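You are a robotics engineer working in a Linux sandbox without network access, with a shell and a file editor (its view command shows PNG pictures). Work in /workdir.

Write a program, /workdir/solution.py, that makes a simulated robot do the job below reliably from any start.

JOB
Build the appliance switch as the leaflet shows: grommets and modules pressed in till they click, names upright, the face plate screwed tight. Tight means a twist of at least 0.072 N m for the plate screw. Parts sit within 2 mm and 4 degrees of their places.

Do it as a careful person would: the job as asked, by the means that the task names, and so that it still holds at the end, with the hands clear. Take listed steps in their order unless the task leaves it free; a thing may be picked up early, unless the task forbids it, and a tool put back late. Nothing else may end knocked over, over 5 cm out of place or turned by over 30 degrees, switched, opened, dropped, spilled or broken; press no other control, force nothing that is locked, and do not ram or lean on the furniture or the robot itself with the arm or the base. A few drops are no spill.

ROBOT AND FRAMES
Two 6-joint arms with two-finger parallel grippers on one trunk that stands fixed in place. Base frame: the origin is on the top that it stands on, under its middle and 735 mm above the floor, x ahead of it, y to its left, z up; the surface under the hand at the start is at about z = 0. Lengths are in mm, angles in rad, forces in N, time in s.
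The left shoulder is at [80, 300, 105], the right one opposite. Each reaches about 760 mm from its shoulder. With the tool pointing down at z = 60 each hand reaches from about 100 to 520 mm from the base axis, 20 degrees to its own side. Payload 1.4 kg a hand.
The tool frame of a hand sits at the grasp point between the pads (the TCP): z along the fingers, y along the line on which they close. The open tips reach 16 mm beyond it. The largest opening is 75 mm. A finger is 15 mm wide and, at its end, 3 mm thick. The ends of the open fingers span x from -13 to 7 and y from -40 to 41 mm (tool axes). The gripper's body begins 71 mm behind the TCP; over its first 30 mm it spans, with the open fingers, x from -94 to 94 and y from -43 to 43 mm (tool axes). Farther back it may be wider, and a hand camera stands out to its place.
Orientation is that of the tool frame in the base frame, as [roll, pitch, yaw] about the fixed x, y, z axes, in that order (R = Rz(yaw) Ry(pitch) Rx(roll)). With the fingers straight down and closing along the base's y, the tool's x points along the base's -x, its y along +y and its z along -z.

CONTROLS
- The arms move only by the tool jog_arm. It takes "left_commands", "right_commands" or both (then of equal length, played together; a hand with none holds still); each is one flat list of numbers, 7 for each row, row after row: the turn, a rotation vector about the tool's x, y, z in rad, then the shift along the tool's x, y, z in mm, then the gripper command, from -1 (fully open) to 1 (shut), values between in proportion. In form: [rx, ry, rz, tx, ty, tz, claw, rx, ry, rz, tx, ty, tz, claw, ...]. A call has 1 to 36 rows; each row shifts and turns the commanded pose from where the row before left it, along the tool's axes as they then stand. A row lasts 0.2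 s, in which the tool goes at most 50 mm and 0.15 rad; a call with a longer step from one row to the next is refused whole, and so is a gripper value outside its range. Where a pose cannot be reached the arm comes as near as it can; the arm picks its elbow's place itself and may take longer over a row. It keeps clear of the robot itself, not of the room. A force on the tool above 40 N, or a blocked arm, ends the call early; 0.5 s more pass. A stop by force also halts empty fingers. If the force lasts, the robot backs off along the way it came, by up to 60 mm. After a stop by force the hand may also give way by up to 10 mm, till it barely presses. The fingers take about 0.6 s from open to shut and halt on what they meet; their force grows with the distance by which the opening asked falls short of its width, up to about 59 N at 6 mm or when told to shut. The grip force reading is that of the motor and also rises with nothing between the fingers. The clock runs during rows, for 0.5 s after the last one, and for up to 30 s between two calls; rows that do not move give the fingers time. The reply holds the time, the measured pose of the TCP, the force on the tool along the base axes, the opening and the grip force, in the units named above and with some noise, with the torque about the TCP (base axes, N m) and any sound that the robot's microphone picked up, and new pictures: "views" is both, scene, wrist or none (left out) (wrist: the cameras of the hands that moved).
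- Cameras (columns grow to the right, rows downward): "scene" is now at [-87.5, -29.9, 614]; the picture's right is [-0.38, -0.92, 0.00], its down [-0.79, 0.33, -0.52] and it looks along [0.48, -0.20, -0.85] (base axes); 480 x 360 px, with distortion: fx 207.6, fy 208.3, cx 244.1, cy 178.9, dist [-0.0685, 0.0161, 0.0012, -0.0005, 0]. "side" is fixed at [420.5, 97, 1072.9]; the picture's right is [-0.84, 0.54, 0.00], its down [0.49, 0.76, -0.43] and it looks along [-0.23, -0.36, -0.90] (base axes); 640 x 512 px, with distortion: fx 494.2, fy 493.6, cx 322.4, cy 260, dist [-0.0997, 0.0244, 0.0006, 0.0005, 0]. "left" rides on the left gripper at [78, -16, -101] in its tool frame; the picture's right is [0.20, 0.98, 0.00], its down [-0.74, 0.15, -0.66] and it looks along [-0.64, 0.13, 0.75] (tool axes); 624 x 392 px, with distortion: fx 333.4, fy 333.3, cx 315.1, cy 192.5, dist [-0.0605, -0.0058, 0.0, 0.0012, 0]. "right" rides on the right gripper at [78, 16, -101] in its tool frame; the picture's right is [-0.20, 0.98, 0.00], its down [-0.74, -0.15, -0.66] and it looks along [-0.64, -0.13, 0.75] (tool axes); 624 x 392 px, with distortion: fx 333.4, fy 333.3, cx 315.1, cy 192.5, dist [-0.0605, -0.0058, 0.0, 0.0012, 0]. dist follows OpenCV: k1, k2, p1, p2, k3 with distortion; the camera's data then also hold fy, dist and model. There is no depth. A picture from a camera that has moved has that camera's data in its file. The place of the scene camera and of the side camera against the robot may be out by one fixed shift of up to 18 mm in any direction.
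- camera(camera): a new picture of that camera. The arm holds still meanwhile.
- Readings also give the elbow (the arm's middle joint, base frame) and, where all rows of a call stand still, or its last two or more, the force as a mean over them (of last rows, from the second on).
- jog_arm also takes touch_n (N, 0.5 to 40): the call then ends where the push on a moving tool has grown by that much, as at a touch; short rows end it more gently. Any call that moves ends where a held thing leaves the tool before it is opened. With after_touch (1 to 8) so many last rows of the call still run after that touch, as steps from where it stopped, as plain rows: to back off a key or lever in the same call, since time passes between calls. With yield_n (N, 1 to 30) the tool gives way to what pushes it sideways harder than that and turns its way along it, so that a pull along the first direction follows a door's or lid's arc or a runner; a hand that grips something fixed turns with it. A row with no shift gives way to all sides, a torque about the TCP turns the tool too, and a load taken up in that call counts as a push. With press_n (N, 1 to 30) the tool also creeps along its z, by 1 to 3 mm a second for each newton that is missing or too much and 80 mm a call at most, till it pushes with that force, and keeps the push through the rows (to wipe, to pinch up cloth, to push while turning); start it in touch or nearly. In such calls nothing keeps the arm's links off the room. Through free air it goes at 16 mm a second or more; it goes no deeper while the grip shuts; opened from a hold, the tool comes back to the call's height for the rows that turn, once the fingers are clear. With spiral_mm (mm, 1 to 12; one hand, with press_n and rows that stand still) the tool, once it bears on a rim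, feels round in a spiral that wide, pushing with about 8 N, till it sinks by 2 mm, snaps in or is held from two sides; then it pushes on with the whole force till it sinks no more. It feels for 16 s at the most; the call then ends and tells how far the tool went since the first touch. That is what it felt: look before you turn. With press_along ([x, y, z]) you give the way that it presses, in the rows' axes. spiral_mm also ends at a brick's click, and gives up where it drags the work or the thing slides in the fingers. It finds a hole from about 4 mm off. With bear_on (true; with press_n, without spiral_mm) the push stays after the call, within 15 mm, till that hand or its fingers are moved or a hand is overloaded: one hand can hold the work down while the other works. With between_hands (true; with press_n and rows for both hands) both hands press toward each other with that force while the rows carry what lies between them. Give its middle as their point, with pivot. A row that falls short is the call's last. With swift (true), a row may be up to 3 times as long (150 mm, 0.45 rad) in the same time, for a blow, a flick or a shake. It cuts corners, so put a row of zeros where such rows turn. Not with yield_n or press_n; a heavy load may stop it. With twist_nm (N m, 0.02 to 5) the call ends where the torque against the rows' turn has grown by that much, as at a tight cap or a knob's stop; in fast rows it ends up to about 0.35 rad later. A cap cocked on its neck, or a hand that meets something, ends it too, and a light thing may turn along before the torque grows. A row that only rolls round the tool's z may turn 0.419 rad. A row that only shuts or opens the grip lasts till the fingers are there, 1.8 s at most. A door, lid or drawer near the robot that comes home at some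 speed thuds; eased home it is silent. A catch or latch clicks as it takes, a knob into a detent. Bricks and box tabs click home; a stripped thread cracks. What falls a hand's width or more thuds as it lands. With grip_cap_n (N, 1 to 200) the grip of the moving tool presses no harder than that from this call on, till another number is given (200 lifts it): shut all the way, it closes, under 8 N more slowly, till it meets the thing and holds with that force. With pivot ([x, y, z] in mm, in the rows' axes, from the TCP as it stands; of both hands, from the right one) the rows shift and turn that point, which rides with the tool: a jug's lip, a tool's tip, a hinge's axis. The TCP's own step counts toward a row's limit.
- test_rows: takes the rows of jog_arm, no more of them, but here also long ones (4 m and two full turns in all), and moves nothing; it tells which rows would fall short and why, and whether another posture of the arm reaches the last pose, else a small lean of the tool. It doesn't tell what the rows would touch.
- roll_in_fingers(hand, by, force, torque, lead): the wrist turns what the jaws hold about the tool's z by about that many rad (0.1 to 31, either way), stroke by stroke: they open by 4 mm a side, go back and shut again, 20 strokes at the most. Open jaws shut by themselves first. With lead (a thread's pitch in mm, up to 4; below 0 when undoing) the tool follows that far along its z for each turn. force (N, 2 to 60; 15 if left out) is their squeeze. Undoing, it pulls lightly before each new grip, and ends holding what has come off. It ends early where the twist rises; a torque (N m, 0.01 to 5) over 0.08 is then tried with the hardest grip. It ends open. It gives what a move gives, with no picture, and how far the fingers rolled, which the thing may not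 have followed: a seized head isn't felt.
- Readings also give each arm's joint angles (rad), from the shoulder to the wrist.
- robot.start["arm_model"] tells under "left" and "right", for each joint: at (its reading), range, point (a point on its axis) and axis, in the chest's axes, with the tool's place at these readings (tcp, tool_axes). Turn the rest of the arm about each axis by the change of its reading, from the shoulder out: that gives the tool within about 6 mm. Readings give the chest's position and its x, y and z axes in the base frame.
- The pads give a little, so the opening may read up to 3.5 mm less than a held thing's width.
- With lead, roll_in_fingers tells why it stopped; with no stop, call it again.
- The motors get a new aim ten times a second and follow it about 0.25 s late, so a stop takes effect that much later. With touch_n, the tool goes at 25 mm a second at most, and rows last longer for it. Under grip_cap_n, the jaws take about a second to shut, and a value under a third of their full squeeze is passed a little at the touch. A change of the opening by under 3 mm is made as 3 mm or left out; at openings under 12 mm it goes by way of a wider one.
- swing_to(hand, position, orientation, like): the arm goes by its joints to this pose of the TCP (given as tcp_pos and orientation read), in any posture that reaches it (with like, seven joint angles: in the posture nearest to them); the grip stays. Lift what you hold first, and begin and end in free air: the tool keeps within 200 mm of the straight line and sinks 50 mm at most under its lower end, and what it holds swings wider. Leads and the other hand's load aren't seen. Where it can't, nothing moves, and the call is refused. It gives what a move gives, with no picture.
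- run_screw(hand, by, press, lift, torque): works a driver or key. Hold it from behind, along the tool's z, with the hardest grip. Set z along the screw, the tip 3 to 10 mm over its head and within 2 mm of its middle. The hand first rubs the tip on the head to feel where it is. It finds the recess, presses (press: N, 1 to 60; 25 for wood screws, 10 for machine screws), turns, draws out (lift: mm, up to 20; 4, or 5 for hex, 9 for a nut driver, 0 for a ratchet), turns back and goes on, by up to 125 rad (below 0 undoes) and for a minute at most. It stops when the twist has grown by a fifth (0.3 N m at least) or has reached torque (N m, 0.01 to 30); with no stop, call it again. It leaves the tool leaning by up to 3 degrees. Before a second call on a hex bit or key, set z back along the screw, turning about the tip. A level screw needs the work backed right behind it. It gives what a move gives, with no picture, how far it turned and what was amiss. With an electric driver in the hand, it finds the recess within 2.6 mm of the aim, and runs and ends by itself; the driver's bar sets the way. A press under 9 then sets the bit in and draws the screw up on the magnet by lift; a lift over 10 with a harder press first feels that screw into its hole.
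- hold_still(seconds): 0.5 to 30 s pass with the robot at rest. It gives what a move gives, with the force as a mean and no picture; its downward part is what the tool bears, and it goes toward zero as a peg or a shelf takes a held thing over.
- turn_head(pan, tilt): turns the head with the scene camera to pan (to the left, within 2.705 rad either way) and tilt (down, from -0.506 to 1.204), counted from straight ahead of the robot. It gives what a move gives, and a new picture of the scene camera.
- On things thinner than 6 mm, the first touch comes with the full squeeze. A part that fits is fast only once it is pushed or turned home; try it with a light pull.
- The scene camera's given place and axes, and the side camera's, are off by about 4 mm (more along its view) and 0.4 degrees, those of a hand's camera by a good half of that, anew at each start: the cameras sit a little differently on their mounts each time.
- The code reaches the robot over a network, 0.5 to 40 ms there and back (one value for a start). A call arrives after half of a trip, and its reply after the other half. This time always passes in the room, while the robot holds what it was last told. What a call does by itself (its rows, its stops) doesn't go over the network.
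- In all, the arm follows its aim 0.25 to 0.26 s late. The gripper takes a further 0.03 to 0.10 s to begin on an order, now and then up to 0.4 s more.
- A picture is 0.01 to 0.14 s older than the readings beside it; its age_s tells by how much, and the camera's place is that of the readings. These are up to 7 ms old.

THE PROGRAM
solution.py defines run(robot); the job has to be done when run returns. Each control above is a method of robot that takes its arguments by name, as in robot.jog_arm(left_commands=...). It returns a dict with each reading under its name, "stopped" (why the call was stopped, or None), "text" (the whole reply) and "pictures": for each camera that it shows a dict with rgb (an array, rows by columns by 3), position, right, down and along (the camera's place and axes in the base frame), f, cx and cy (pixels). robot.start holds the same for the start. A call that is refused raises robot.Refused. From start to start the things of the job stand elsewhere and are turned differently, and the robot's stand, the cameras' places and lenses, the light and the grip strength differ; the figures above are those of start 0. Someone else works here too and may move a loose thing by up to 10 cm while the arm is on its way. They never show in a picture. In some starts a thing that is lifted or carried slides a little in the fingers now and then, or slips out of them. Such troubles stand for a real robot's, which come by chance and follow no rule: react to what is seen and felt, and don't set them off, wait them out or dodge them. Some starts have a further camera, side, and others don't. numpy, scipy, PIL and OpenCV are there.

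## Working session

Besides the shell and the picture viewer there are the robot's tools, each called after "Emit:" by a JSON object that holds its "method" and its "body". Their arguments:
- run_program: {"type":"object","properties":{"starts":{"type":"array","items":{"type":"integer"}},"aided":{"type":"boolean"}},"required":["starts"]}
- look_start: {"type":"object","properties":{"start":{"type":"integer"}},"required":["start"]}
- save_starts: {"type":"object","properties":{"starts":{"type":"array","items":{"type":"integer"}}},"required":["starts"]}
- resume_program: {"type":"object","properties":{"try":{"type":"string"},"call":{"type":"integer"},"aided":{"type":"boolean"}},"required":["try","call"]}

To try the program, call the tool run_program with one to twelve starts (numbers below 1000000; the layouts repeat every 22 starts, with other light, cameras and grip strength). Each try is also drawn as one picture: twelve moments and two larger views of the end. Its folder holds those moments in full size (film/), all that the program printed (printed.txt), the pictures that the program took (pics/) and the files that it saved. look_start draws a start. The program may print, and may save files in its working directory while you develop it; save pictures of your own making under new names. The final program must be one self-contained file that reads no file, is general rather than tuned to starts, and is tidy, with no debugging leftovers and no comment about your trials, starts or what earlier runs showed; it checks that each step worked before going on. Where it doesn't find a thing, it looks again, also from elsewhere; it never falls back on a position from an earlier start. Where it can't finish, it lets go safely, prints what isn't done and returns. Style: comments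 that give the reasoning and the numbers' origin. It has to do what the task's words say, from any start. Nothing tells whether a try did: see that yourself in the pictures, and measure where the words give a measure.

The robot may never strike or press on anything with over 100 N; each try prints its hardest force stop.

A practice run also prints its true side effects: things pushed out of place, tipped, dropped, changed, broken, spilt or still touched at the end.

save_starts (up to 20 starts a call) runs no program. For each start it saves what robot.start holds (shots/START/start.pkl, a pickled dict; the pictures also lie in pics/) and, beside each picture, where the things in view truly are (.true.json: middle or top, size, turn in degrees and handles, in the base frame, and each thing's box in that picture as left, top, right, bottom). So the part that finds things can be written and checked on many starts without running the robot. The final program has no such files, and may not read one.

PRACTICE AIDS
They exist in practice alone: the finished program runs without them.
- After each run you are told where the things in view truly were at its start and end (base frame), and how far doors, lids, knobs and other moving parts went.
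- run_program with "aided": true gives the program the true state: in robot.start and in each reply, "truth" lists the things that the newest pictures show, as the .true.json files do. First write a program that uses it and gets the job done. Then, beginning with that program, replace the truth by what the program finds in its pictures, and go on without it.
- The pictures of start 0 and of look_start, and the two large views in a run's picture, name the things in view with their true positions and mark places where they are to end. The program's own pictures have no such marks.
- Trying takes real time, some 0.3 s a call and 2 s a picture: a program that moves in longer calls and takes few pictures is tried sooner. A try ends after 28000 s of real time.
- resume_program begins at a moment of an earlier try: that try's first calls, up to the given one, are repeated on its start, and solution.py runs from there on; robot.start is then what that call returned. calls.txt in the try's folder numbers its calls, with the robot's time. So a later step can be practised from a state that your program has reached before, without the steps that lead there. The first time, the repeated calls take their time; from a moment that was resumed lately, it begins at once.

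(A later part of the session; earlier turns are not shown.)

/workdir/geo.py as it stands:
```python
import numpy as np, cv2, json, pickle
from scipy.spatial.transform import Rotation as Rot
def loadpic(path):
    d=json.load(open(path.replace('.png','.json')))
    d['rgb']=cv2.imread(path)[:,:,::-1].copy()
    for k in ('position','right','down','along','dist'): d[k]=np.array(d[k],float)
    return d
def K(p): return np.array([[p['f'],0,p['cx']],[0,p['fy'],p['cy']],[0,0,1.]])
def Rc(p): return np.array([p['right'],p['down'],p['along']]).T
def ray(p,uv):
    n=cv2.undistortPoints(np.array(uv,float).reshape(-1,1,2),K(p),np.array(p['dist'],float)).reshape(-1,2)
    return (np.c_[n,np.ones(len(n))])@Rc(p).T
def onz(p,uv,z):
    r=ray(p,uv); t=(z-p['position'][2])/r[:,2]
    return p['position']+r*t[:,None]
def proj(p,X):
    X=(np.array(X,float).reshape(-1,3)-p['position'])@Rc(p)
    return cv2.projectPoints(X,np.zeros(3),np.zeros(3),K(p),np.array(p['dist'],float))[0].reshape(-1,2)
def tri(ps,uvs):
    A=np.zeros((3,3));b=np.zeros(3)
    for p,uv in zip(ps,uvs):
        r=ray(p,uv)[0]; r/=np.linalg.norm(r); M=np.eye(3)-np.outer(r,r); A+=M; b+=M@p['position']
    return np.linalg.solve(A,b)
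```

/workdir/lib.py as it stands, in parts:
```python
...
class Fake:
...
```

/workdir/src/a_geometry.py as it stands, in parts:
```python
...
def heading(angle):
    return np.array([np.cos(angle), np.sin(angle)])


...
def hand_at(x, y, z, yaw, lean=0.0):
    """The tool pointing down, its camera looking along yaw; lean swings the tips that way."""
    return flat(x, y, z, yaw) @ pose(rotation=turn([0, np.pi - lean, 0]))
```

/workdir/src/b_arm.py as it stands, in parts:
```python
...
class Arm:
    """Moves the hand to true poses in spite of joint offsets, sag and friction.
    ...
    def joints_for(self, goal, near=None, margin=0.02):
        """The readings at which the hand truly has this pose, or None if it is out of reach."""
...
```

```bash
cd /workdir; ls runs shots; cat t3.py t4.py t5.py; cat runs/016_start2/notes.txt; python3 -c "
import json;d=json.load(open('shots/2/pics/000_scene.true.json')); print(type(d)); t=d['things'] if isinstance(d,dict) else d
for x in t: print(x)
" | cut -c1-330
```

```text
runs:
003_start9
004_start0
005_start0
006_start0
007_start1
007_start2
007_start3
007_start4
008_start0
009_start2
010_start2
011_start0
012_start0
013_start0
014_start0
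014_start2
015_start2
016_start2
017_start2
018_start2
019_start2
020_start2
021_start2
022_start2

shots:
0
1
10
11
12
13
14
15
16
17
18
19
2
20
21
22
23
3
4
44
45
5
6
7
8
9
from lib import *
import re
R=Run('012'); truth=json.load(open('shots/0/pics/000_scene.true.json'))['things']
N=[(int(m[1]),m[2]) for l in open(R.d+'/notes.txt') if (m:=re.match(r'\[\d+ v(\d+) \d+s\] (.*)',l))]
kind=None; V={}
for n,t in N:
    if 'found' in t: kind=t.split()[0]
    for w in('found','near','held','hover','result'):
        if w in t.split()[:2]: V.setdefault((kind,w),[]).append(n)
def module(d):
    g=type('o',(),d); s=Shape()
    s.rectangle(0,0,g.z2,g.tx,g.wy,6); s.rectangle(0,0,g.z1,19,g.wy,6); s.rectangle(0,0,0,g.bx,g.by,6)
    for a,b in itertools.product((-1,1),repeat=2): s.line((g.bx*a,g.by*b,0),(g.bx*a,g.by*b,g.z1),3)
    for a in(-1,1): s.line((g.r0,a*g.ry,g.z2+g.h0),(g.rm,a*g.ry,g.z2+g.h0),2,1); s.line((g.rm,a*g.ry,g.z2+g.h0),(g.r1,a*g.ry,g.z2+g.h1),2,1)
    s.line((g.r0,-g.ry,g.z2+g.h0),(g.r0,g.ry,g.z2+g.h0),3); s.line((g.r1,-g.ry,g.z2+g.h1),(g.r1,g.ry,g.z2+g.h1),3)
    s.block((-19,19),(-g.wy,g.wy),(g.z1,g.z2)); s.block((-g.bx,g.bx),(-g.by,g.by),(0,g.z1)); return s
def grommet(d):
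    g=type('o',(),d); s=Shape()
    s.circle(0,0,16,g.rt,24); s.circle(0,0,16,g.ri,12); s.circle(0,0,g.z2,g.r,24); s.circle(0,0,g.z1,g.r,24,True); s.circle(0,0,0,g.rs,16,True)
    for a in range(4): s.blocks.append((flat(0,0,(g.z1+16)/2,a*np.pi/8),np.array([8.3,8.3,(16-g.z1)/2]))); s.blocks.append((flat(0,0,(g.z1+g.z2)/2,a*np.pi/8),np.array([9.2,9.2,(g.z2-g.z1)/2])))
    return s
for kind,mk,d,tips in (('module',module,dict(z2=28.5,z1=16.5,tx=19,wy=12.2,bx=17,by=11,r0=-14,rm=-4,r1=6.4,ry=8.9,h0=1.5,h1=4.5),21),('grommet',grommet,dict(rt=11.3,ri=6.5,z2=14,z1=7,r=13,rs=10),7)):
    sh=mk(d); obs=[]
    for n in [9,10]+V[kind,'found']+V[kind,'near']:
        v=R.view(n)
        for t in truth:
            if kind not in t['name']: continue
            T=flat(*t['centre'][:2],0,np.radians(t['yaw']+90))
            if np.linalg.norm(T[:3,3]-v.camera[:3,3])>215: continue
            f=Fit(v,sh,T,[3,3,2,.008,.008,.03],(6,5,4,3,2))
            if f.match>(.75 if kind=='module' else .5) and f.shown>.8: obs.append([v,flat(*f.pose[:3,3],yaw_of(f.pose)),[3,3,5,.006,.006,.03],None,n])
    k=len(obs)
    for n in V[kind,'held']:
        v=R.view(n); T=v.tool@inverse(hand_at(0,0,tips+TIPS,-np.pi/2)); f=Fit(v,sh,T,[2,2,2,.01,.01,.01],(8,6,4,3,2)); obs.append([v,f.pose,[2,2,2,.015,.015,.02],None,n])
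    d,Ts=bundle(obs,mk,d,[x for x in d if x!='r'])
    print(kind,k,'z',np.array([T[2,3] for T in Ts[:k]]).round(1),'views',[o[4] for o in obs[:k]][:8]); print(' tilt',np.mean([s6(to_step(inverse(o[1])@T)) for o,T in zip(obs[:k],Ts)],0))
    print(' held',np.array([s6(to_step(inverse(o[0].tool)@T@hand_at(0,0,0,-np.pi/2))) for o,T in zip(obs[k:],Ts[k:])]))
    sheet(obs,Ts,mk(d),f'v/{kind}.png',3,(330,330),5,5)
tile([cv2.imread('v/module.png'),cv2.imread('v/grommet.png')],1,'v/a.png')
from lib import *
import re
R=Run('012')
N=[(int(m[1]),int(m[2]),m[3]) for l in open(R.d+'/notes.txt') if (m:=re.match(r'\[(\d+) v(\d+) \d+s\] (.*)',l))]
M={m[0]:m for m in R.moves}
scene=Shape((BOX,np.eye(4)),(YOKE,flat(32,0,48)),(YOKE,flat(-32,0,48)))
order=[3,2,1,0,7,6,5,4]; k=-1; kind=None; ims=[]
for c,n,t in N:
    if 'found' in t: kind=t.split()[0]; k+=kind=='module'; out=[]
    if kind!='module' or k>5: continue
    spot=flat(ROWS[order[k]//4],WINDOWS[order[k]%4],39)
    w=t.split()[0]
    if w=='held':
        v=R.view(n); held=inverse(v.tool)@Fit(v,MODULE,v.tool@inverse(hand_at(0,0,35,-np.pi/2)),[3,3,2,.015,.015,.02],(10,8,6,4,3,2)).pose
    if w=='hover' or (w=='sunk' and 'more' not in t):
        v=R.view(n+(w=='sunk')); f=Fit(v,MODULE,v.tool@held,[1,1,1,.01,.01,.01],(4,3,2)); v.cover(apply(f.pose,MODULE.points)); b=Fit(v,scene,v.box,[1.5]*3+[.006]*3)
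        print(k,w,s6(gap(f.pose,b.pose@spot)),'held change',s6(to_step(inverse(v.tool@held)@f.pose))[:3],'box',round(b.match,2),s6(gap(b.pose@spot,v.box@spot))[:3],('lag',((M[c][3]-M[c][4]-M[c][5])*1e3).round(0)) if w=='sunk' else '')
        if w=='sunk': ims.append(draw(R.view(n+1),scene,b.pose,3,draw(R.view(n+1),MODULE,f.pose,3),(0,0,255),Shape((MODULE,f.pose)))[150:650,700:1200])
    if w=='result':
        v=R.view(n); sc2=Shape((scene,np.eye(4)),(MODULE,spot)); b=Fit(v,sc2,v.box,[1.5]*3+[.006]*3); f=Fit(v,MODULE,b.pose@spot,[2,2,3,.005,.005,.05],front=Shape((scene,b.pose))); print(k,'result',s6(gap(f.pose,b.pose@spot))); scene=sc2
tile(ims[:4],4,'v/a.png')
from lib import *
for d in ('014_start0','014_start2'):
    r=Run(d); off,mount,box,S=pickle.load(open(r.d+'/cal.pkl','rb')); c=Chain(r.start,'right')
    print(d,len(S),[s[0] is None for s in S], s6(to_step(inverse(MOUNT)@inverse(S[0][1]))))
    for fix in (0,1):
        spread=np.array([0.002 if not fix else .03]+[0.03]*5+[2.5]*3+[0.006]*3)
        def misses(x):
            m,out=MOUNT@from_step(x[6:12]),[x[:12]/spread,(x[12:]-[355,-295,0])/([.3,.3,.003] if fix else 1e3)]
            for q,seen,w in S:
                thing=np.eye(4) if q is None else inverse(c.forward(q+x[:6])[0])@flat(x[12],x[13],0,x[14])
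                out.append(w@to_step(inverse(seen)@inverse(m)@thing))
            return np.concatenate(out)
        R=optimize.least_squares(misses,np.r_[np.zeros(12),355,-295,0],x_scale=np.r_[spread,5,5,.02],loss='soft_l1',f_scale=2.)
        x=R.x; print(' fix',fix,'cost',round(R.cost,1),x[:6]*1e3,s6(x[6:12]),x[12:], 'sd',np.sqrt(np.diag(np.linalg.inv(R.jac.T@R.jac)))[12:14]); print('   fingers',R.fun[15:21])
[4 v0 672s] plate found 0.91 [ 1.4  2.9  2.   3.6 -0.3  0.5]
[6 v1 673s]  near 0.94 [-1.   0.5  0.8 11.5  0.5  2.6]
[7 v1 675s]  at grasp [ 0.2  0.7  0.3 -0.4 -2.1 -0. ] [ 0.2  0.7  0.3 -0.4 -2.1 -0. ] 0
[8 v1 676s]  grip 23.7 58.1 [-0.1 -0.  -0.1 -0.1  0.4  0. ]
[10 v2 677s]  held 0.92 0.58 [-0.1 -0.5  0.2 13.5 -2.8  1.1] 23.7 [-2.7, -1.7, -3.1]
[12 v3 680s]  hover 0.93 [ 0.  -0.   0.1 -2.6  3.7 -0.6] box 0.72 0.24 [ 0.3 -1.6  1.6  1.4  7.4 -6. ] goal 
[17 v3 694s]  settle True 5
[18 v4 694s]  hover 0.97 [-0.   0.  -0.  -0.7 -0.3 -1.2] box 0.8 0.26 [ 0.1 -0.5  1.3  4.8  4.2 -3.5] goal [-0.2  1.1 -0.3  3.4 -3.3  2.5]
[19 v4 697s]  settle True 1
[20 v5 697s]  hover 0.96 [-0.   0.1 -0.   0.2 -1.2 -1.3] box 0.78 0.26 [ 0.1 -0.1  0.9  6.3  5.4 -3.7] goal [-0.1  0.4 -0.4  1.4  1.2 -0.1]
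[20 v5 697s]  settle True 0
[21 v5 698s]  sunk [ 0.  -1.  11.4  1.6 -8.  -2.8] [-3.2, -0.2, -2.9]
[25 v6 702s]  result 0.75 0.64 [  0.5   1.    1.1 -10.   -8.3  -8.6]
<class 'dict'>
{'name': 'grid yoke', 'centre': [231.0, -61.0, 22.0], 'size': [131.0, 48.0, 8.0], 'yaw': -95.0, 'tilt': 0, 'foot_top_z': [18.0, 26.0], 'box': [154, 237, 209, 276]}
{'name': 'grid yoke', 'centre': [309.0, -68.0, 22.0], 'size': [131.0, 48.0, 8.0], 'yaw': -95.0, 'tilt': 0, 'foot_top_z': [18.0, 26.0], 'box': [147, 215, 197, 250]}
{'name': 'face plate', 'centre': [435.0, -80.0, 22.0], 'size': [146.0, 146.0, 8.0], 'yaw': -95.0, 'tilt': 0, 'foot_top_z': [18.0, 26.0], 'box': [133, 175, 191, 229]}
{'name': 'cable grommet', 'centre': [355.0, -454.0, 8.0], 'size': [26.0, 26.0, 16.0], 'yaw': -118.0, 'tilt': 0, 'foot_top_z': [0.0, 16.0], 'box': [267, 167, 275, 175]}
{'name': 'cable grommet', 'centre': [367.0, -529.0, 8.0], 'size': [26.0, 26.0, 16.0], 'yaw': -89.0, 'tilt': 0, 'foot_top_z': [0.0, 16.0], 'box': [281, 158, 289, 164]}
{'name': 'oven switch module', 'centre': [299.0, -499.0, 17.0], 'size': [24.0, 38.0, 35.0], 'yaw': -99.0, 'tilt': 0, 'foot_top_z': [0.0, 35.0], 'box': [285, 167, 297, 181]}
{'name': 'hob switch module', 'centre': [178.0, -482.0, 17.0], 'size': [24.0, 38.0, 35.0], 'yaw': -104.0, 'tilt': 0, 'foot_top_z': [0.0, 35.0]}
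{'name': 'hood switch module', 'centre': [368.0, -639.0, 17.0], 'size': [24.0, 38.0, 35.0], 'yaw': -69.0, 'tilt': 0, 'foot_top_z': [0.0, 35.0], 'box': [301, 142, 313, 154]}
{'name': 'boiling tap switch module', 'centre': [192.0, -431.0, 17.0], 'size': [24.0, 38.0, 35.0], 'yaw': -118.0, 'tilt': 0, 'foot_top_z': [0.0, 35.0], 'box': [291, 196, 303, 211]}
{'name': 'fridge switch module', 'centre': [193.0, -596.0, 17.0], 'size': [24.0, 38.0, 35.0], 'yaw': -104.0, 'tilt': 0, 'foot_top_z': [0.0, 35.0]}
{'name': 'freezer switch module', 'centre': [259.0, -594.0, 17.0], 'size': [24.0, 38.0, 35.0], 'yaw': -90.0, 'tilt': 0, 'foot_top_z': [0.0, 35.0], 'box': [312, 164, 316, 173]}
{'name': 'dishwasher switch module', 'centre': [237.0, -515.0, 17.0], 'size': [24.0, 38.0, 35.0], 'yaw': -95.0, 'tilt': 0, 'foot_top_z': [0.0, 35.0], 'box': [300, 176, 312, 191]}
{'name': 'wine cooler switch module', 'centre': [297.0, -453.0, 17.0], 'size': [24.0, 38.0, 35.0], 'yaw': -85.0, 'tilt': 0, 'foot_top_z': [0.0, 35.0], 'box': [275, 172, 288, 187]}
{'name': 'leg socket', 'centre': [356.0, 243.0, 28.0], 'size': [58.0, 58.0, 44.0], 'yaw': -90.0, 'tilt': 0, 'foot_top_z': [6.0, 50.0], 'box': [35, 263, 66, 290]}
{'name': 'levelling foot', 'centre': [465.0, 243.0, 21.0], 'size': [58.0, 58.0, 42.0], 'yaw': -90.0, 'tilt': 0, 'foot_top_z': [0.0, 42.0], 'box': [32, 231, 61, 254]}
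{'name': 'socket block', 'centre': [310.0, 243.0, 9.0], 'size': [66.0, 160.0, 18.0], 'yaw': -90.0, 'tilt': 0, 'foot_top_z': [0.0, 18.0], 'box': [38, 259, 78, 336]}
```

View /workdir/start0/pics/000_scene.png

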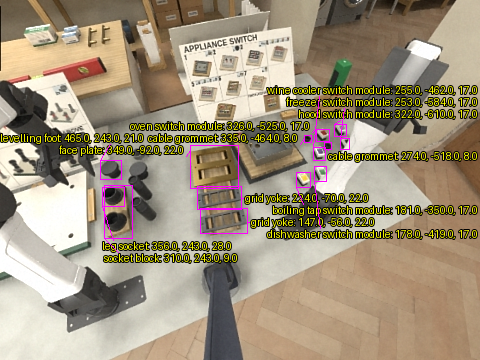

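View /workdir/start0/pics/000_side.png

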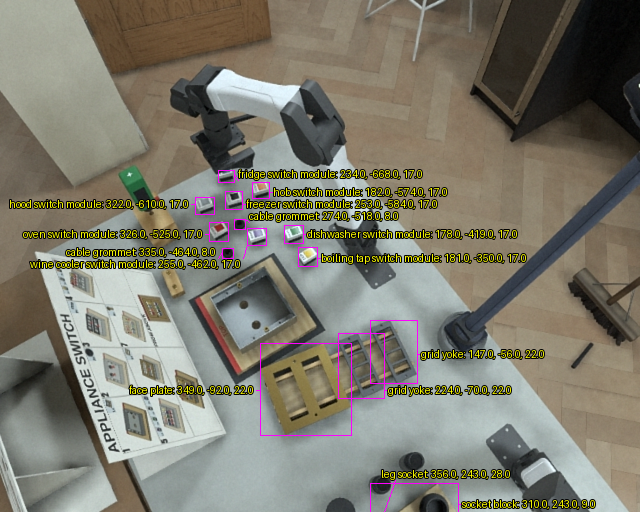

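```bash
cd /workdir; sed -n 10,75p runs/014_start2/notes.txt | cut -c1-200; echo; grep -E "push|down|result|sunk" runs/015_start2/notes.txt | cut -c1-150 | head -40
```

```text
[20 v8 34s] off [  0.    -4.95  19.15  40.93 -11.79  24.03] box [ 341.8 -291.3    0.     0.     0.     6.9] mount [ 0.4  1.9 -8.1 -0.5 -0.7  0.8] rms 1.2965166976852203
[22 v9 37s] grommet found 0.96 [-14.4   1.4  -0.9   0.6   0.8  39. ]
[24 v10 38s]  near 0.91 [-0.6  0.3  1.6  1.2 -0.  -0.4]
[28 v10 48s]  at grasp [ 0.4  1.1  1.5 -2.8 -5.2 -1.1] [ 0.2 -0.2 -0.7 -2.8  1.2  1.3] 3
[29 v10 49s]  grip 24.4 58.3 [ 0.9 -0.3 -0.  -2.2 -3.6  0.5]
[31 v11 50s]  held 0.93 0.75 [-0.3  0.2  0.  -3.   0.8  0. ] 24.4 [0.2, -0.1, -2.6]
[33 v12 54s]  hover 0.95 [-0.  -0.1 -0.  -2.9  3.  -0.1] box 0.89 0.66 [-1.3  0.5 -0.   1.6  1.1  0.6] goal 
[39 v12 70s]  settle True 6
[40 v13 70s]  hover 0.96 [-0.   0.  -0.   0.5  0.2 -0. ] box 0.88 0.65 [-1.1 -0.4  0.3  1.7  0.6 -4.3] goal [ 0.2 -0.9  0.4  0.  -0.4 -4.9]
[41 v13 73s]  settle True 1
[42 v14 73s]  hover 0.96 [-0.1  0.   0.  -2.3  6.2 -0.1] box 0.92 0.65 [-1.1 -0.3  0.1  1.5  0.2 -4.5] goal [-0.   0.  -0.2 -0.1 -0.4 -0.2]
[42 v14 73s]  settle True 0
[43 v14 75s]  sunk [-0.9 -0.   4.9  1.3  8.   2.1] rim 7.0 [-1.7, 0.5, 2.7] 
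[44 v14 76s]  down [-0.7  0.1  0.4  0.2  3.  -5.5] [-0.9, -0.1, 5.6] 
[45 v14 77s]  push 10 [-1.2 -1.7 -0.4 -3.9  4.9 -6.3] [0.7, 0.4, 9.8] 
[46 v14 78s]  push 15 [-1.5 -1.7 -1.3 -6.1  4.8 -5.5] [2.4, 0.3, 14.6] 
[47 v14 79s]  push 19 [-1.6 -2.2 -2.6 -6.5  4.5 -6.3] [-1.3, 0.7, 17.0] snap
[48 v14 80s]  eased [-0.4 -1.   0.   0.2 -1.6 -7.7]
[52 v15 84s]  result 0.97 0.95 [-0.2 -0.7 -1.7  6.9 -6.6  0.1]
[54 v16 87s] grommet found 1.0 [-14.    0.8  -0.1   0.9   0.6   2.5]
[56 v17 88s]  near 0.88 [-0.1  1.1  1.3  0.9  0.   1.9]
[61 v17 101s]  at grasp [ 0.9  0.2 -2.4  1.9 -1.4 -1.2] [ 0.3  0.1  1.  -6.5 -4.2 -0.7] 4
[62 v17 102s]  grip 24.4 57.9 [-0.   0.5  0.1  0.3  1.3  0.9]
[64 v18 103s]  held 0.95 0.73 [-0.7  0.8  0.2 -5.1 10.6  0.1] 24.4 [-0.2, -0.6, -1.6]
[67 v19 112s]  hover 0.95 [-0.1 -0.1 -0.  -2.6  1.1 -0. ] box 0.95 0.64 [-1.1 -0.2 -0.2  1.3 -0.5  0.8] goal 
[69 v19 118s]  settle True 2
[70 v20 118s]  hover 0.91 [-0.  -0.1 -0.  -3.7 -1.8 -0. ] box 0.9 0.62 [-1.4 -1.2  0.5  0.9 -0.4 -1.7] goal [-0.3 -0.9  0.7 -0.4  0.1 -2.5]
[73 v20 126s]  settle True 3
[74 v21 126s]  hover 0.87 [-0.  -0.  -0.   0.5 -1.9  0.2] box 0.94 0.6 [-1.4 -0.4  0.4  2.5 -0.9  0.2] goal [-0.1  0.7 -0.   1.6 -0.5  1.9]
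[74 v21 126s]  settle True 0
[75 v21 128s]  sunk [-1.1 -0.6  5.  -2.   5.5 -6.8] rim 7.0 [-4.7, 0.0, -0.1] 
[76 v21 129s]  down [-0.3 -0.3  0.6 -1.   2.3 -4.2] [-0.5, 0.4, 3.7] 
[77 v21 130s]  push 10 [-0.8  0.6 -0.4  3.5  3.1 -3.3] [2.7, -0.2, 10.1] 
[78 v21 131s]  push 15 [-0.9  1.4 -2.   6.5  3.  -0.4] [2.2, 0.5, 12.9] snap
[79 v21 132s]  eased [-0.5  0.6 -0.5 -0.2  1.5  1.2]
[83 v22 136s]  result 0.99 0.95 [ 0.1  0.7 -1.6 -6.6  0.5 -0.1]
[85 v23 140s] yoke found 0.94 [-14.5   3.1   3.2   8.2   2.5   2.2]
[87 v24 141s]  near 0.99 [-0.4  0.2 -0.5 12.3  3.2  0.6]
[89 v24 145s]  at grasp [ 0.9 -0.7 -1.9 -7.7 -0.8  0.7] [ 0.3  0.5  0.7  3.9  0.5 -1.7] 1
[90 v24 147s]  grip 47.2 57.1 [ 0.1 -0.3 -0.  -0.9  0.9 -1.5]
[92 v25 148s]  held 0.98 0.83 [-0.1 -1.2  0.6 14.6 10.  -2.2] 47.2 [1.1, 0.2, -2.6]
[94 v26 152s]  hover 0.99 [ 0.   0.1 -0.2  1.3  0.7 -0.3] box 0.99 0.28 [-0.5 -2.3 -0.3  1.6  0.  -4.2] goal 
[97 v26 161s]  settle True 3
[98 v27 161s]  hover 0.95 [-0.   0.1 -0.1  0.8 -1.5 -0.9] box 0.99 0.28 [-0.5 -1.2  0.3  3.  -1.1 -2.3] goal [-0.   1.1  0.6  1.4 -1.1  1.9]
[104 v27 177s]  settle True 6
[105 v28 177s]  hover 0.99 [-0.   0.1 -0.1  1.1 -1.7 -0.8] box 0.99 0.29 [-0.8 -1.6  0.2  0.9 -0.7 -3. ] goal [-0.4 -0.3 -0.  -2.   0.5 -0.7]
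[105 v28 177s]  settle True 0
[106 v28 179s]  sunk [-0.5  0.7  8.2  5.9 10.4 -1.7] rim 11.0 [-2.7, -1.6, -0.1] 
[107 v28 180s]  down [ 0.4  0.3  0.2  1.5  3.8 -0.1] [0.9, -0.6, 2.3] 
[108 v28 181s]  push 5 [-0.1  0.2 -0.5  8.2  6.  -2.3] [-1.7, -0.5, 2.3] 
[109 v28 182s]  eased [ 0.1 -0.9  0.3  4.8  4.3 -4. ]
[113 v29 185s]  result 0.98 0.86 [ 0.3 -0.7  0.3  0.   1.3 -3.3]
[115 v30 188s] yoke found 0.98 [-15.    4.1   2.6   9.9   1.7   4. ]
[117 v31 190s]  near 0.99 [-0.2 -0.2  0.6 12.2  2.6 -2.2]
[120 v31 197s]  at grasp [-0.4 -0.8 -2.4 -4.7  6.9 -1.9] [ 0.2  0.2 -0.1  4.4 -3.6 -0. ] 2
[121 v31 198s]  grip 47.2 57.9 [-0.2 -0.  -0.  -0.4  0.3  0.2]
[123 v32 199s]  held 0.99 0.82 [ 0.  -1.4 -0.6 14.8  5.9 -0.7] 47.2 [0.0, 0.0, -2.3]
[125 v33 203s]  hover 0.96 [ 0.   0.2 -0.2  1.3  0.6  0.4] box 0.92 0.44 [-0.8 -1.5 -0.1  2.6  6.8 -3.1] goal 
[127 v33 208s]  settle True 2
[128 v34 208s]  hover 0.99 [ 0.   0.1 -0.2  0.9 -1.8 -0.1] box 0.91 0.42 [-0.4 -1.5 -0.1  1.4  4.3 -2.9] goal [ 0.4  0.1  0.1 -1.2 -2.5  0.3]
[128 v34 208s]  settle True 0
[129 v34 210s]  sunk [-1.2  0.3  6.1  2.3 22.7  0.3] rim 11.0 [-0.3, -0.5, 0.8] 
[130 v34 211s]  down [-0.9  0.8  0.5  2.5  3.8 -0.9] [3.9, 0.4, 1.4] 
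[131 v34 212s]  push 5 [-1.1  0.8 -0.4  8.2  3.4 -2.5] [0.4, 0.3, 4.7] 
[132 v34 214s]  eased [-0.7  0.2  0.2  5.   1.  -2.7]
[136 v35 217s]  result 0.97 0.86 [-0.2 -0.1 -0.4  0.2 -2.2 -2.6]

[33 v5 288s]  sunk [-0.8  0.2 12.7 -2.5 18.8 -3.6] rim 17.0 [-3.4, 1.2, 0.2] 
[34 v5 290s]  down [ 0.  -1.1  8.1 -7.5 -9.1  0.9] [2.7, -1.3, 4.5] 
[35 v5 291s]  push 10 [ -0.9  -1.5   4.2 -10.3  -1.1   2.3] [-3.7, 1.4, 5.0] 
[36 v5 292s]  push 15 [ -0.9  -1.3   1.6 -10.2   7.4   3.8] [-1.5, -0.3, 11.6] 
[37 v5 293s]  push 19 [-1.2 -2.4 -3.  -8.9 14.  -1.1] [-0.7, -0.4, 15.0] snap
[42 v6 297s]  result 0.95 0.77 [  0.5  -0.    0.9 -11.2   0.6   6.5]
[63 v12 336s]  sunk [-0.6 -0.4 12.1 -4.3 17.9  0.9] rim 17.0 [-3.2, 0.3, -0.8] 
[64 v12 338s]  down [  0.1  -0.5   8.2  -3.7 -11.6   0.8] [2.5, -1.1, 5.8] 
[65 v12 339s]  push 10 [-1.4 -1.9  3.8 -8.5  4.9  0.4] [-1.8, 0.7, 3.6] 
[66 v12 340s]  push 15 [-1.3 -2.2  1.9 -8.7  6.8 -0.1] [0.0, 0.8, 12.4] 
[67 v12 341s]  push 19 [-1.6 -1.8 -2.9 -9.2 10.1 -0.5] [-3.7, 0.8, 13.5] snap
[72 v13 345s]  result 0.98 0.77 [  0.5  -0.1   0.7 -15.7 -16.5  18.2]
[99 v19 399s]  sunk [-0.6 -0.1 12.5  2.7  9.6 -2.1] rim 17.0 [-3.1, -1.2, 0.3] 
[100 v19 400s]  down [-0.4 -0.3  4.4 -0.2 -0.4 -1.1] [3.9, -1.6, 5.9] 
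[101 v19 402s]  push 10 [-0.9 -2.2  2.7 -3.3  2.4 -3.1] [0.3, 0.0, 8.6] 
[102 v19 403s]  push 15 [-1.  -2.   1.  -5.2  6.2 -2.6] [0.0, -0.4, 12.9] 
[103 v19 404s]  push 19 [-1.5 -1.6 -3.3 -6.4 11.8 -0.9] [0.1, -1.9, 15.2] snap
[108 v20 408s]  result 0.98 0.77 [  0.3  -0.2   0.6 -14.4   5.3   2.7]
[131 v26 451s]  sunk [-0.7  0.2 13.3 -3.   8.5  1.3] rim 17.0 [-0.7, -0.1, 1.2] 
[132 v26 452s]  down [-0.4 -0.7  4.4 -3.2  4.  -1.4] [-0.2, 0.6, 5.1] 
[133 v26 453s]  push 10 [-1.3 -1.2  2.4 -8.5  6.3  0.6] [-1.5, -0.3, 6.9] 
[134 v26 454s]  push 15 [ -1.4  -1.5   0.5 -10.2   5.7   1. ] [0.3, -0.2, 13.0] 
[135 v26 456s]  push 19 [ -1.5  -2.5  -3.4 -10.    5.8  -2.2] [-0.9, -0.6, 16.4] snap
[140 v27 460s]  result 0.95 0.77 [  0.1  -0.4   0.2 -17.    1.    2.9]
[161 v33 496s]  sunk [-1.2  0.5 12.  -1.3 21.4  4.4] rim 17.0 [-4.1, 1.9, -2.1] 
[162 v33 497s]  down [ 0.   0.3  5.7 -1.  -2.9  2. ] [2.2, 0.4, 4.6] 
[163 v33 498s]  push 10 [-0.7 -0.5  3.2 -6.1  5.1 -0.7] [-2.2, -0.3, 4.3] 
[164 v33 499s]  push 15 [-1.2 -1.1  1.2 -4.4  8.4 -2.4] [-4.6, 1.9, 9.2] 
[165 v33 500s]  push 19 [-1.  -0.8 -2.4 -6.7  9.6 -0.8] [-1.3, -0.5, 14.5] snap
[170 v34 504s]  result 1.0 0.77 [  0.5  -0.6   0.2 -18.1  -4.8  11.1]
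[188 v39 534s]  sunk [-0.9  0.5 12.4 -7.4 20.3  6.6] rim 17.0 [-2.2, -1.0, -0.1] 
[189 v39 536s]  down [-0.2 -0.9  6.  -6.5 -2.6  1.7] [1.9, -0.9, 4.8] 
[190 v39 537s]  push 10 [ -1.2  -1.4   2.7 -11.4   5.1   4.1] [-1.6, -0.5, 6.6] 
[191 v39 538s]  push 15 [ -1.2  -2.2   1.2 -11.3   6.2   0.8] [0.9, 0.6, 14.7] 
[192 v39 539s]  push 19 [ -1.4  -1.8  -2.9 -12.4  11.1   1.8] [-1.4, -1.4, 15.6] snap
[197 v40 543s]  result 1.0 0.77 [  0.3  -0.6  -0.  -19.5  -3.5   7.9]
[219 v46 584s]  sunk [-1.1 -0.4 11.1 -6.4 26.3  1.3] rim 17.0 [-0.8, -0.4, 0.6] 
[220 v46 586s]  down [-0.3 -1.3  5.4 -0.6 -4.5 -5.7] [2.9, 0.1, 4.1] 
[221 v46 587s]  push 10 [-1.4 -1.8  2.7 -6.6  2.6 -2.8] [-2.8, -0.1, 7.0] 
[222 v46 588s]  push 15 [-1.4 -1.3  1.  -6.5  6.7 -2.3] [0.7, -0.1, 14.2] 
```

```bash
cd /workdir; cat > t7.py <<'E'
from lib import *
st=pickle.load(open('shots/2/start.pkl','rb')); arm=Arm(Fake(st),'right'); print(arm.axis, st.keys())
for z in (25,38,60,85,110,150,200):
    out=[]
    for lean in (0,.1,.2,.3,.4,.6):
        rs=[r for r in range(40,760,10) if arm.joints_for(hand_at(*(arm.axis+r*heading(-.8)),z,-.8,lean),margin=.05) is not None]
        out.append((min(rs),max(rs)))
    print(z,out)
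for n in range(22):
    T={}
    for f in glob.glob(f'shots/{n}/pics/*.true.json'):
        for t in json.load(open(f))['things']: T[(t['name'],tuple(t['centre']))]=t
    print(n,[(t['name'][:9],t['centre'][:2],t['yaw']) for t in T.values() if any(k in t['name'] for k in('driver','screw','leaf','stand'))], 'side' in pickle.load(open(f'shots/{n}/start.pkl','rb'))['pictures'])
print({t['name'] for t in T.values()})
E
python3 t7.py
```

```text
[  60.1 -300.2] dict_keys(['stopped', 'text', 'time', 'left_tcp_pos', 'left_orientation', 'left_ft_force', 'left_torque', 'left_opening', 'left_grip_force', 'left_joint angles', 'left_elbow', 'right_tcp_pos', 'right_orientation', 'right_ft_force', 'right_torque', 'right_opening', 'right_grip_force', 'right_joint angles', 'right_elbow', 'chest position', 'chest axes', 'head pan, tilt', 'pictures', 'arm_model'])
25 [(40, 450), (40, 480), (40, 510), (40, 530), (40, 560), (80, 610)]
38 [(40, 450), (40, 480), (40, 500), (40, 530), (40, 560), (80, 610)]
60 [(40, 430), (40, 470), (40, 500), (40, 520), (40, 550), (60, 600)]
85 [(40, 410), (40, 450), (40, 480), (40, 510), (40, 540), (50, 590)]
110 [(70, 380), (60, 430), (60, 460), (50, 500), (50, 520), (50, 580)]
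150 [(140, 320), (110, 380), (100, 430), (80, 470), (80, 500), (60, 560)]Traceback (most recent call last):
  File "/workdir/t7.py", line 7, in <module>
    out.append((min(rs),max(rs)))
                ~~~^^^^
ValueError: min() iterable argument is empty
```

```bash
cd /workdir; cat t2.py ex5.py; cat runs/014_start2/solution.py 2>/dev/null | grep -n -A16 "^def run(robot)" | head -30; cat runs/018_start2/notes.txt runs/019_start2/notes.txt runs/022_start2/notes.txt | cut -c1-220; ls runs/018_start2; python3 - <<'E'
import pickle,glob,json
for n in range(22):
    T={}
    for f in glob.glob(f'/workdir/shots/{n}/pics/*.true.json'):
        for t in json.load(open(f))['things']: T[(t['name'],tuple(t['centre']))]=t
    print(n,[(t['name'][:9],t['centre'][:2],t['yaw']) for t in T.values() if any(k in t['name'] for k in('driver','screw','leaf','stand'))], 'side' in pickle.load(open(f'/workdir/shots/{n}/start.pkl','rb'))['pictures'])
print({t['name'] for t in T.values()})
E
```

```text
from lib import *
for s in range(6):
    st=pickle.load(open(f'shots/{s}/start.pkl','rb')); r=Fake(st); arm=Arm(r,'right'); p=r.pic
    C=pose(p['position'],np.array([p['right'],p['down'],p['along']]).T); print('reported mount',to_step(inverse(MOUNT)@inverse(arm.tool)@C)*[1,1,1,1e3,1e3,1e3])
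ims=[]
for s in (1,2,3,4):
    r=Fake(pickle.load(open(f'shots/{s}/start.pkl','rb'))); arm=Arm(r,'right'); eye=Eye(arm)
    arm.offsets,eye.mount,eye.box=pickle.load(open(f'runs/007_start{s}/cal.pkl','rb'))
    truth=json.load(open(f'shots/{s}/pics/000_scene.true.json'))['things']
    L=pickle.load(open(f'runs/007_start{s}/log.pkl','rb'))
    def look(k): arm.read(L[k]); r.pic=L[k]['pics']['right']; return eye.look()
    for name,shape,z,yaws,ks,cell,n in (('module',MODULE,0,np.arange(0,360,12),(0,2),2,10),('grommet',GROMMET,0,[0],(0,2),1.5,4),('yoke',YOKE,18,np.arange(0,180,4),(7,8),3,3),('plate',PLATE,18,np.arange(0,180,4),(7,),3,2)):
        for k in ks:
            v=look(k); c=apply(v.camera,[0,-30,250]); t=time.time()
            F=search(v,shape,flat(c[0],c[1],z),200,np.radians(yaws),cell,n); t=time.time()-t
            im=draw(v,None,None,1); out=[]
            for sc,T in F:
                f=Fit(v,shape,T,[4,4,1.5,.015,.015,.15],(5,4,3,2)); tr=min((x for x in truth if name in x['name']),key=lambda x:np.linalg.norm(np.array(x['centre'][:2])-f.pose[:2,3]))
                e=f.pose[:3,3]-[*tr['centre'][:2],z]; ey=np.degrees(wrap(yaw_of(f.pose)-np.radians(tr['yaw']+90)))
                out.append(f"{sc:.2f}/{f.match:.2f}/{f.shown:.1f}"+(f"({e[0]:.0f},{e[1]:.0f},{e[2]:.0f},{ey:.0f})" if np.linalg.norm(e)<8 else 'X'))
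                draw(v,shape,f.pose,1,im,(0,255,0) if f.match>.6 else (0,0,255))
            if s<3: print(s,name,k,f'{t:.1f}s',' '.join(out))
            if s==2: ims.append(im)
tile(ims[:6],3,'v/a.png')
def run(robot):
    arm=Arm(robot,'right'); arm.anchor(); arm.claw=1
    arm.move(at_height(arm.tool,130),hand_at(340,-300,115,-1.57))
    rng=np.random.default_rng(0); B=FRICTION; out={}
    def dith(q,amps,rep):
        return [q+a*B*(-1)**i for i,a in enumerate(amps) for _ in range(rep)]+[q]
    W=np.array([1,1,-1,1,1,1.])
    B=np.array([5,10,-11,11,7,7])*1e-3
    methods={'dith1':lambda q:dith(q,np.linspace(3.,.8,12),1),
      'dith2':lambda q:dith(q,np.linspace(2.2,.8,8),2),
      'dith1b':lambda q:dith(q,np.linspace(2.6,1.2,24),1),
      'dith2b':lambda q:dith(q,np.linspace(1.8,1.0,14),2)}
    for name,m in methods.items():
        L=[]
        for i in range(8):
            G=hand_at(*(np.array([350,-300,110])+rng.uniform(-1,1,3)*[12,12,8]),-1.57+rng.uniform(-.03,.03)); P=arm.path(arm.tool,G,20,arm.q); q=P[-1]
            arm.send(P+m(q)); l=[arm.aim-arm.q]
            pass
            L.append(l)
        L=np.array(L)*1e3; out[name]=L
        note(name,'mean',L[:,0].mean(0).round(1),'sd',L[:,0].std(0).round(1),'| later mean',L[:,-1].mean(0).round(1),'sd',L[:,-1].std(0).round(1),'creep',abs(L[:,-1]-L[:,0]).mean(0).round(1))
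    for i in range(5):
        arm.send([q]); r=arm.reply; note(r['right_joint angles'],r['right_tcp_pos'],r['right_orientation'],(arm.q*1e3).round(1))
    pickle.dump(out,open('out.pkl','wb'))
809:def run(robot):
810-    arm=Arm(robot,'right'); eye=Eye(arm); calibrate(arm,eye)
811-    truth=robot.start['truth']; truth=truth['things'] if isinstance(truth,dict) else truth
812-    def get(name): return [flat(*t['centre'][:2],t['foot_top_z'][0],0 if 'grom' in name else np.radians(t['yaw']+90)) for t in truth if name in t['name']]
813-    pickle.dump((arm.offsets,eye.mount,eye.box,eye.sightings),open('cal.pkl','wb'))
814-    scene=BOX
815-    for T,h,yaw in zip(get('grommet'),HOLES,(-1.57,1.57)):
816-        held=pick(arm,eye,'grommet',T,-1.); scene=place(arm,eye,'grommet',held,(flat(*h,FLOOR-FLANGE[0]),yaw),FLOOR,scene,(10,15,19,23,27,31,35))
817-    for T,x in zip(get('yoke'),ROWS):
818-        held=pick(arm,eye,'yoke',T,np.pi/2); scene=place(arm,eye,'yoke',held,flat(x,0,LEDGE),59,scene,(5,))
819-    for i,name in ((3,'tap'),(2,'hood'),(1,'hob'),(0,'oven'),(7,'wine'),(6,'dish'),(5,'freezer'),(4,'fridge')):
820-        held=pick(arm,eye,'module',get(name)[0],-np.pi/2); scene=place(arm,eye,'module',held,flat(ROWS[i//4],WINDOWS[i%4],56-BEZEL[0]),56,scene,(10,15,19,23,27,31,35))
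821-    held=pick(arm,eye,'plate',get('plate')[0],np.pi/2); scene=place(arm,eye,'plate',held,flat(0,0,RIM),68,scene,())
822-
823-
824-# ---- development wrapper
825-import pickle,time,traceback,builtins
--
853:def run(robot):
854-    global NOTES
855-    NOTES=open('notes.txt','w')
856-    try: _run(Rec(robot))
857-    except Exception: print(traceback.format_exc()[-1500:])
858-    finally: pickle.dump(dict(log=LOG,views=VIEWS,moves=MOVES,start={k:v for k,v in robot.start.items() if k!='pictures'}),open('log.pkl','wb'))
[3 v0 708s] 1.0 [ 0.9 -0.7 -0.4 -1.2 -4.   1.8]
[5 v1 709s] 0.98 [-0.5 -0.1  0.3 -3.2 -6.6 -2.1]
[7 v1 715s] True [-0.9  0.2 -8.3  6.9 14.5 -1.9]
[9 v2 716s] [-0.5  0.6 -2.4  3.1  3.8 -0.6]
[11 v3 718s] {'stopped': None, 'time': 717.5, 'right_tcp_pos': [477.6, -459.4, 47.1], 'right_orientation': [-3.098, 0.452, 3.098], 'right_ft_force': [-2.4, 2.0, 1.1], 'right_mean force': [-3.57, 1.36, 0.52], 'right_torqu
[13 v4 720s] [ -3.    2.2 -14.8  13.8  33.3   0.8] 7.8
[3 v0 726s] plate 0.8125 0.6611570247933884 [ 0.2  0.4  0.1 -1.  -3.1 -1.2]
[6 v0 734s] settle True 3
[7 v1 734s] plate 0.8136645962732919 0.6652892561983471 [-0.  -0.3  0.1 -3.1 -5.5 -4.9]
[8 v1 737s] settle True 1
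[9 v2 737s] plate 0.80625 0.6611570247933884 [ 0.1  0.3  0.  -1.  -5.6 -3. ]
[11 v2 742s] settle True 2
[12 v2 744s] sunk [-0.3  0.2 -1.4 -0.2  7.5 -0.1] [-3.6, 0.1, 1.0] 
[14 v3 748s]  wiggled [-2.6 -0.3 -5.  -2.8 20.2 -0.1] [-1.5, -0.8, 0.1] 
[16 v4 749s] down [-1.1 -0.6 -9.3 -1.4  2.8 -1.6] [3.8, -0.4, 2.1] 
[18 v5 750s] push [ -1.8  -0.9 -11.   -2.3   7.8  -1.9] [1.0, 0.4, 2.0] 
[29 v7 768s] regrip [-0.1  0.8  0.3  2.7  0.7  2.6]
[31 v8 815s] time: 814.9
left_tcp_pos: [397.4, 294.5, 114.7]
left_orientation: [-3.129, -0.012, -3.14]
left_ft_force: [-0.3, -0.5, -0.2]
left_mean force: [0.2, 0.18, -0.11]
left_torque: [-0.03, 0.01, 0.01]
left_opening: 75.0
left_grip_force: 0.0
left_joint angles: [0.009, 0.438, 0.0, 1.332, 1.384, 1.559, 0.01]
left_elbow: [192.2, 299.0, 344.2]
right_tcp_pos: [355.6, -375.6, 86.6]
right_orientation: [3.091, -0.009, 0.718]
right_ft_force: [1.6, -0.7, 0.7]
right_mean force: [1.09, -1.09, 1.24]
right_torque: [-0.04, 0.02, -0.01]
right_opening: 0.0
right_grip_force: 2.7
right_joint angles: [-0.37, 0.009, 0.0, 1.974, 1.11, 1.587, 2.054]
right_elbow: [80.9, -308.1, 369.1]
chest position: [0.1, -0.2, 104.9]
chest axes: [[1.0, 0.0, 0.0], [0.0, 1.0, 0.0], [0.0, 0.0, 1.0]]
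head pan, tilt: [-0.593, 0.84]
fingers rolled: 1.78
strokes: 4
stopped: the grip shut on nothing
[31 v8 815s] [  -0.8   17.8    8.7    8.7   -1.9 2247.5]
[32 v9 815s] [{'name': 'plate screw', 'centre': [353.0, -355.0, 67.0], 'size': [9.0, 9.0, 20.0], 'yaw': 174.0, 'tilt': 0, 'foot_top_z': [57.0, 77.0]}]
[4 v-1 1084s] air twist 0.04 pace 40 went 2.20 0.05/7 free
[7 v-1 1098s] air twist 0.06 pace 40 went 2.20 0.05/9 free
[10 v-1 1113s] air twist 0.08 pace 40 went 2.20 -0.01/8 free
[17 v0 1138s] 13.6 twist 0.08 pace 20 went 2.19 0.06/7 free [-79.0] 
[24 v1 1155s] 57.5 twist 0.08 pace 20 went 0.67 -0.01/0  stopped in row 14 (right hand): the torque grew by the amount asked; the commanded pose is now the measured one [-94.0] 
[31 v2 1165s] 57.7 twist 0.12 pace 20 went 0.28 0.03/0  stopped in row 9 (right hand): the held thing left the tool; the commanded pose is now the measured one [-94.0] 
[38 v3 1183s] 58.2 twist 0.16 pace 20 went 2.19 0.17/17 free [-96.0] 
[45 v4 1205s] 57.9 twist 0.22 pace 20 went 2.18 0.10/19 free [-97.0] 
[52 v5 1225s] 58.0 twist 0.3 pace 20 went 2.19 0.10/13 free [-98.0] 
calls.txt
film
film.png
log.pkl
notes.txt
pics
printed.txt
solution.py
0 [] True
1 [] True
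2 [] True
3 [] True
4 [] True
5 [] True
6 [] True
7 [] True
8 [('plate scr', [475.0, -546.0], -72.0)] True
9 [('plate scr', [453.0, -461.0], -86.0), ('plate scr', [456.0, -501.0], -86.0)] True
10 [] True
11 [] True
12 [] True
13 [] True
14 [] True
15 [] True
16 [] True
17 [('plate scr', [500.0, -505.0], -109.0)] True
18 [('plate scr', [458.0, -495.0], -96.0)] True
19 [] True
20 [] True
21 [] True
{'face plate', 'hob switch module', 'fridge switch module', 'dishwasher switch module', 'levelling foot', 'socket block', 'wine cooler switch module', 'cable grommet', 'boiling tap switch module', 'oven switch module', 'freezer switch module', 'grid yoke', 'hood switch module', 'leg socket'}
```

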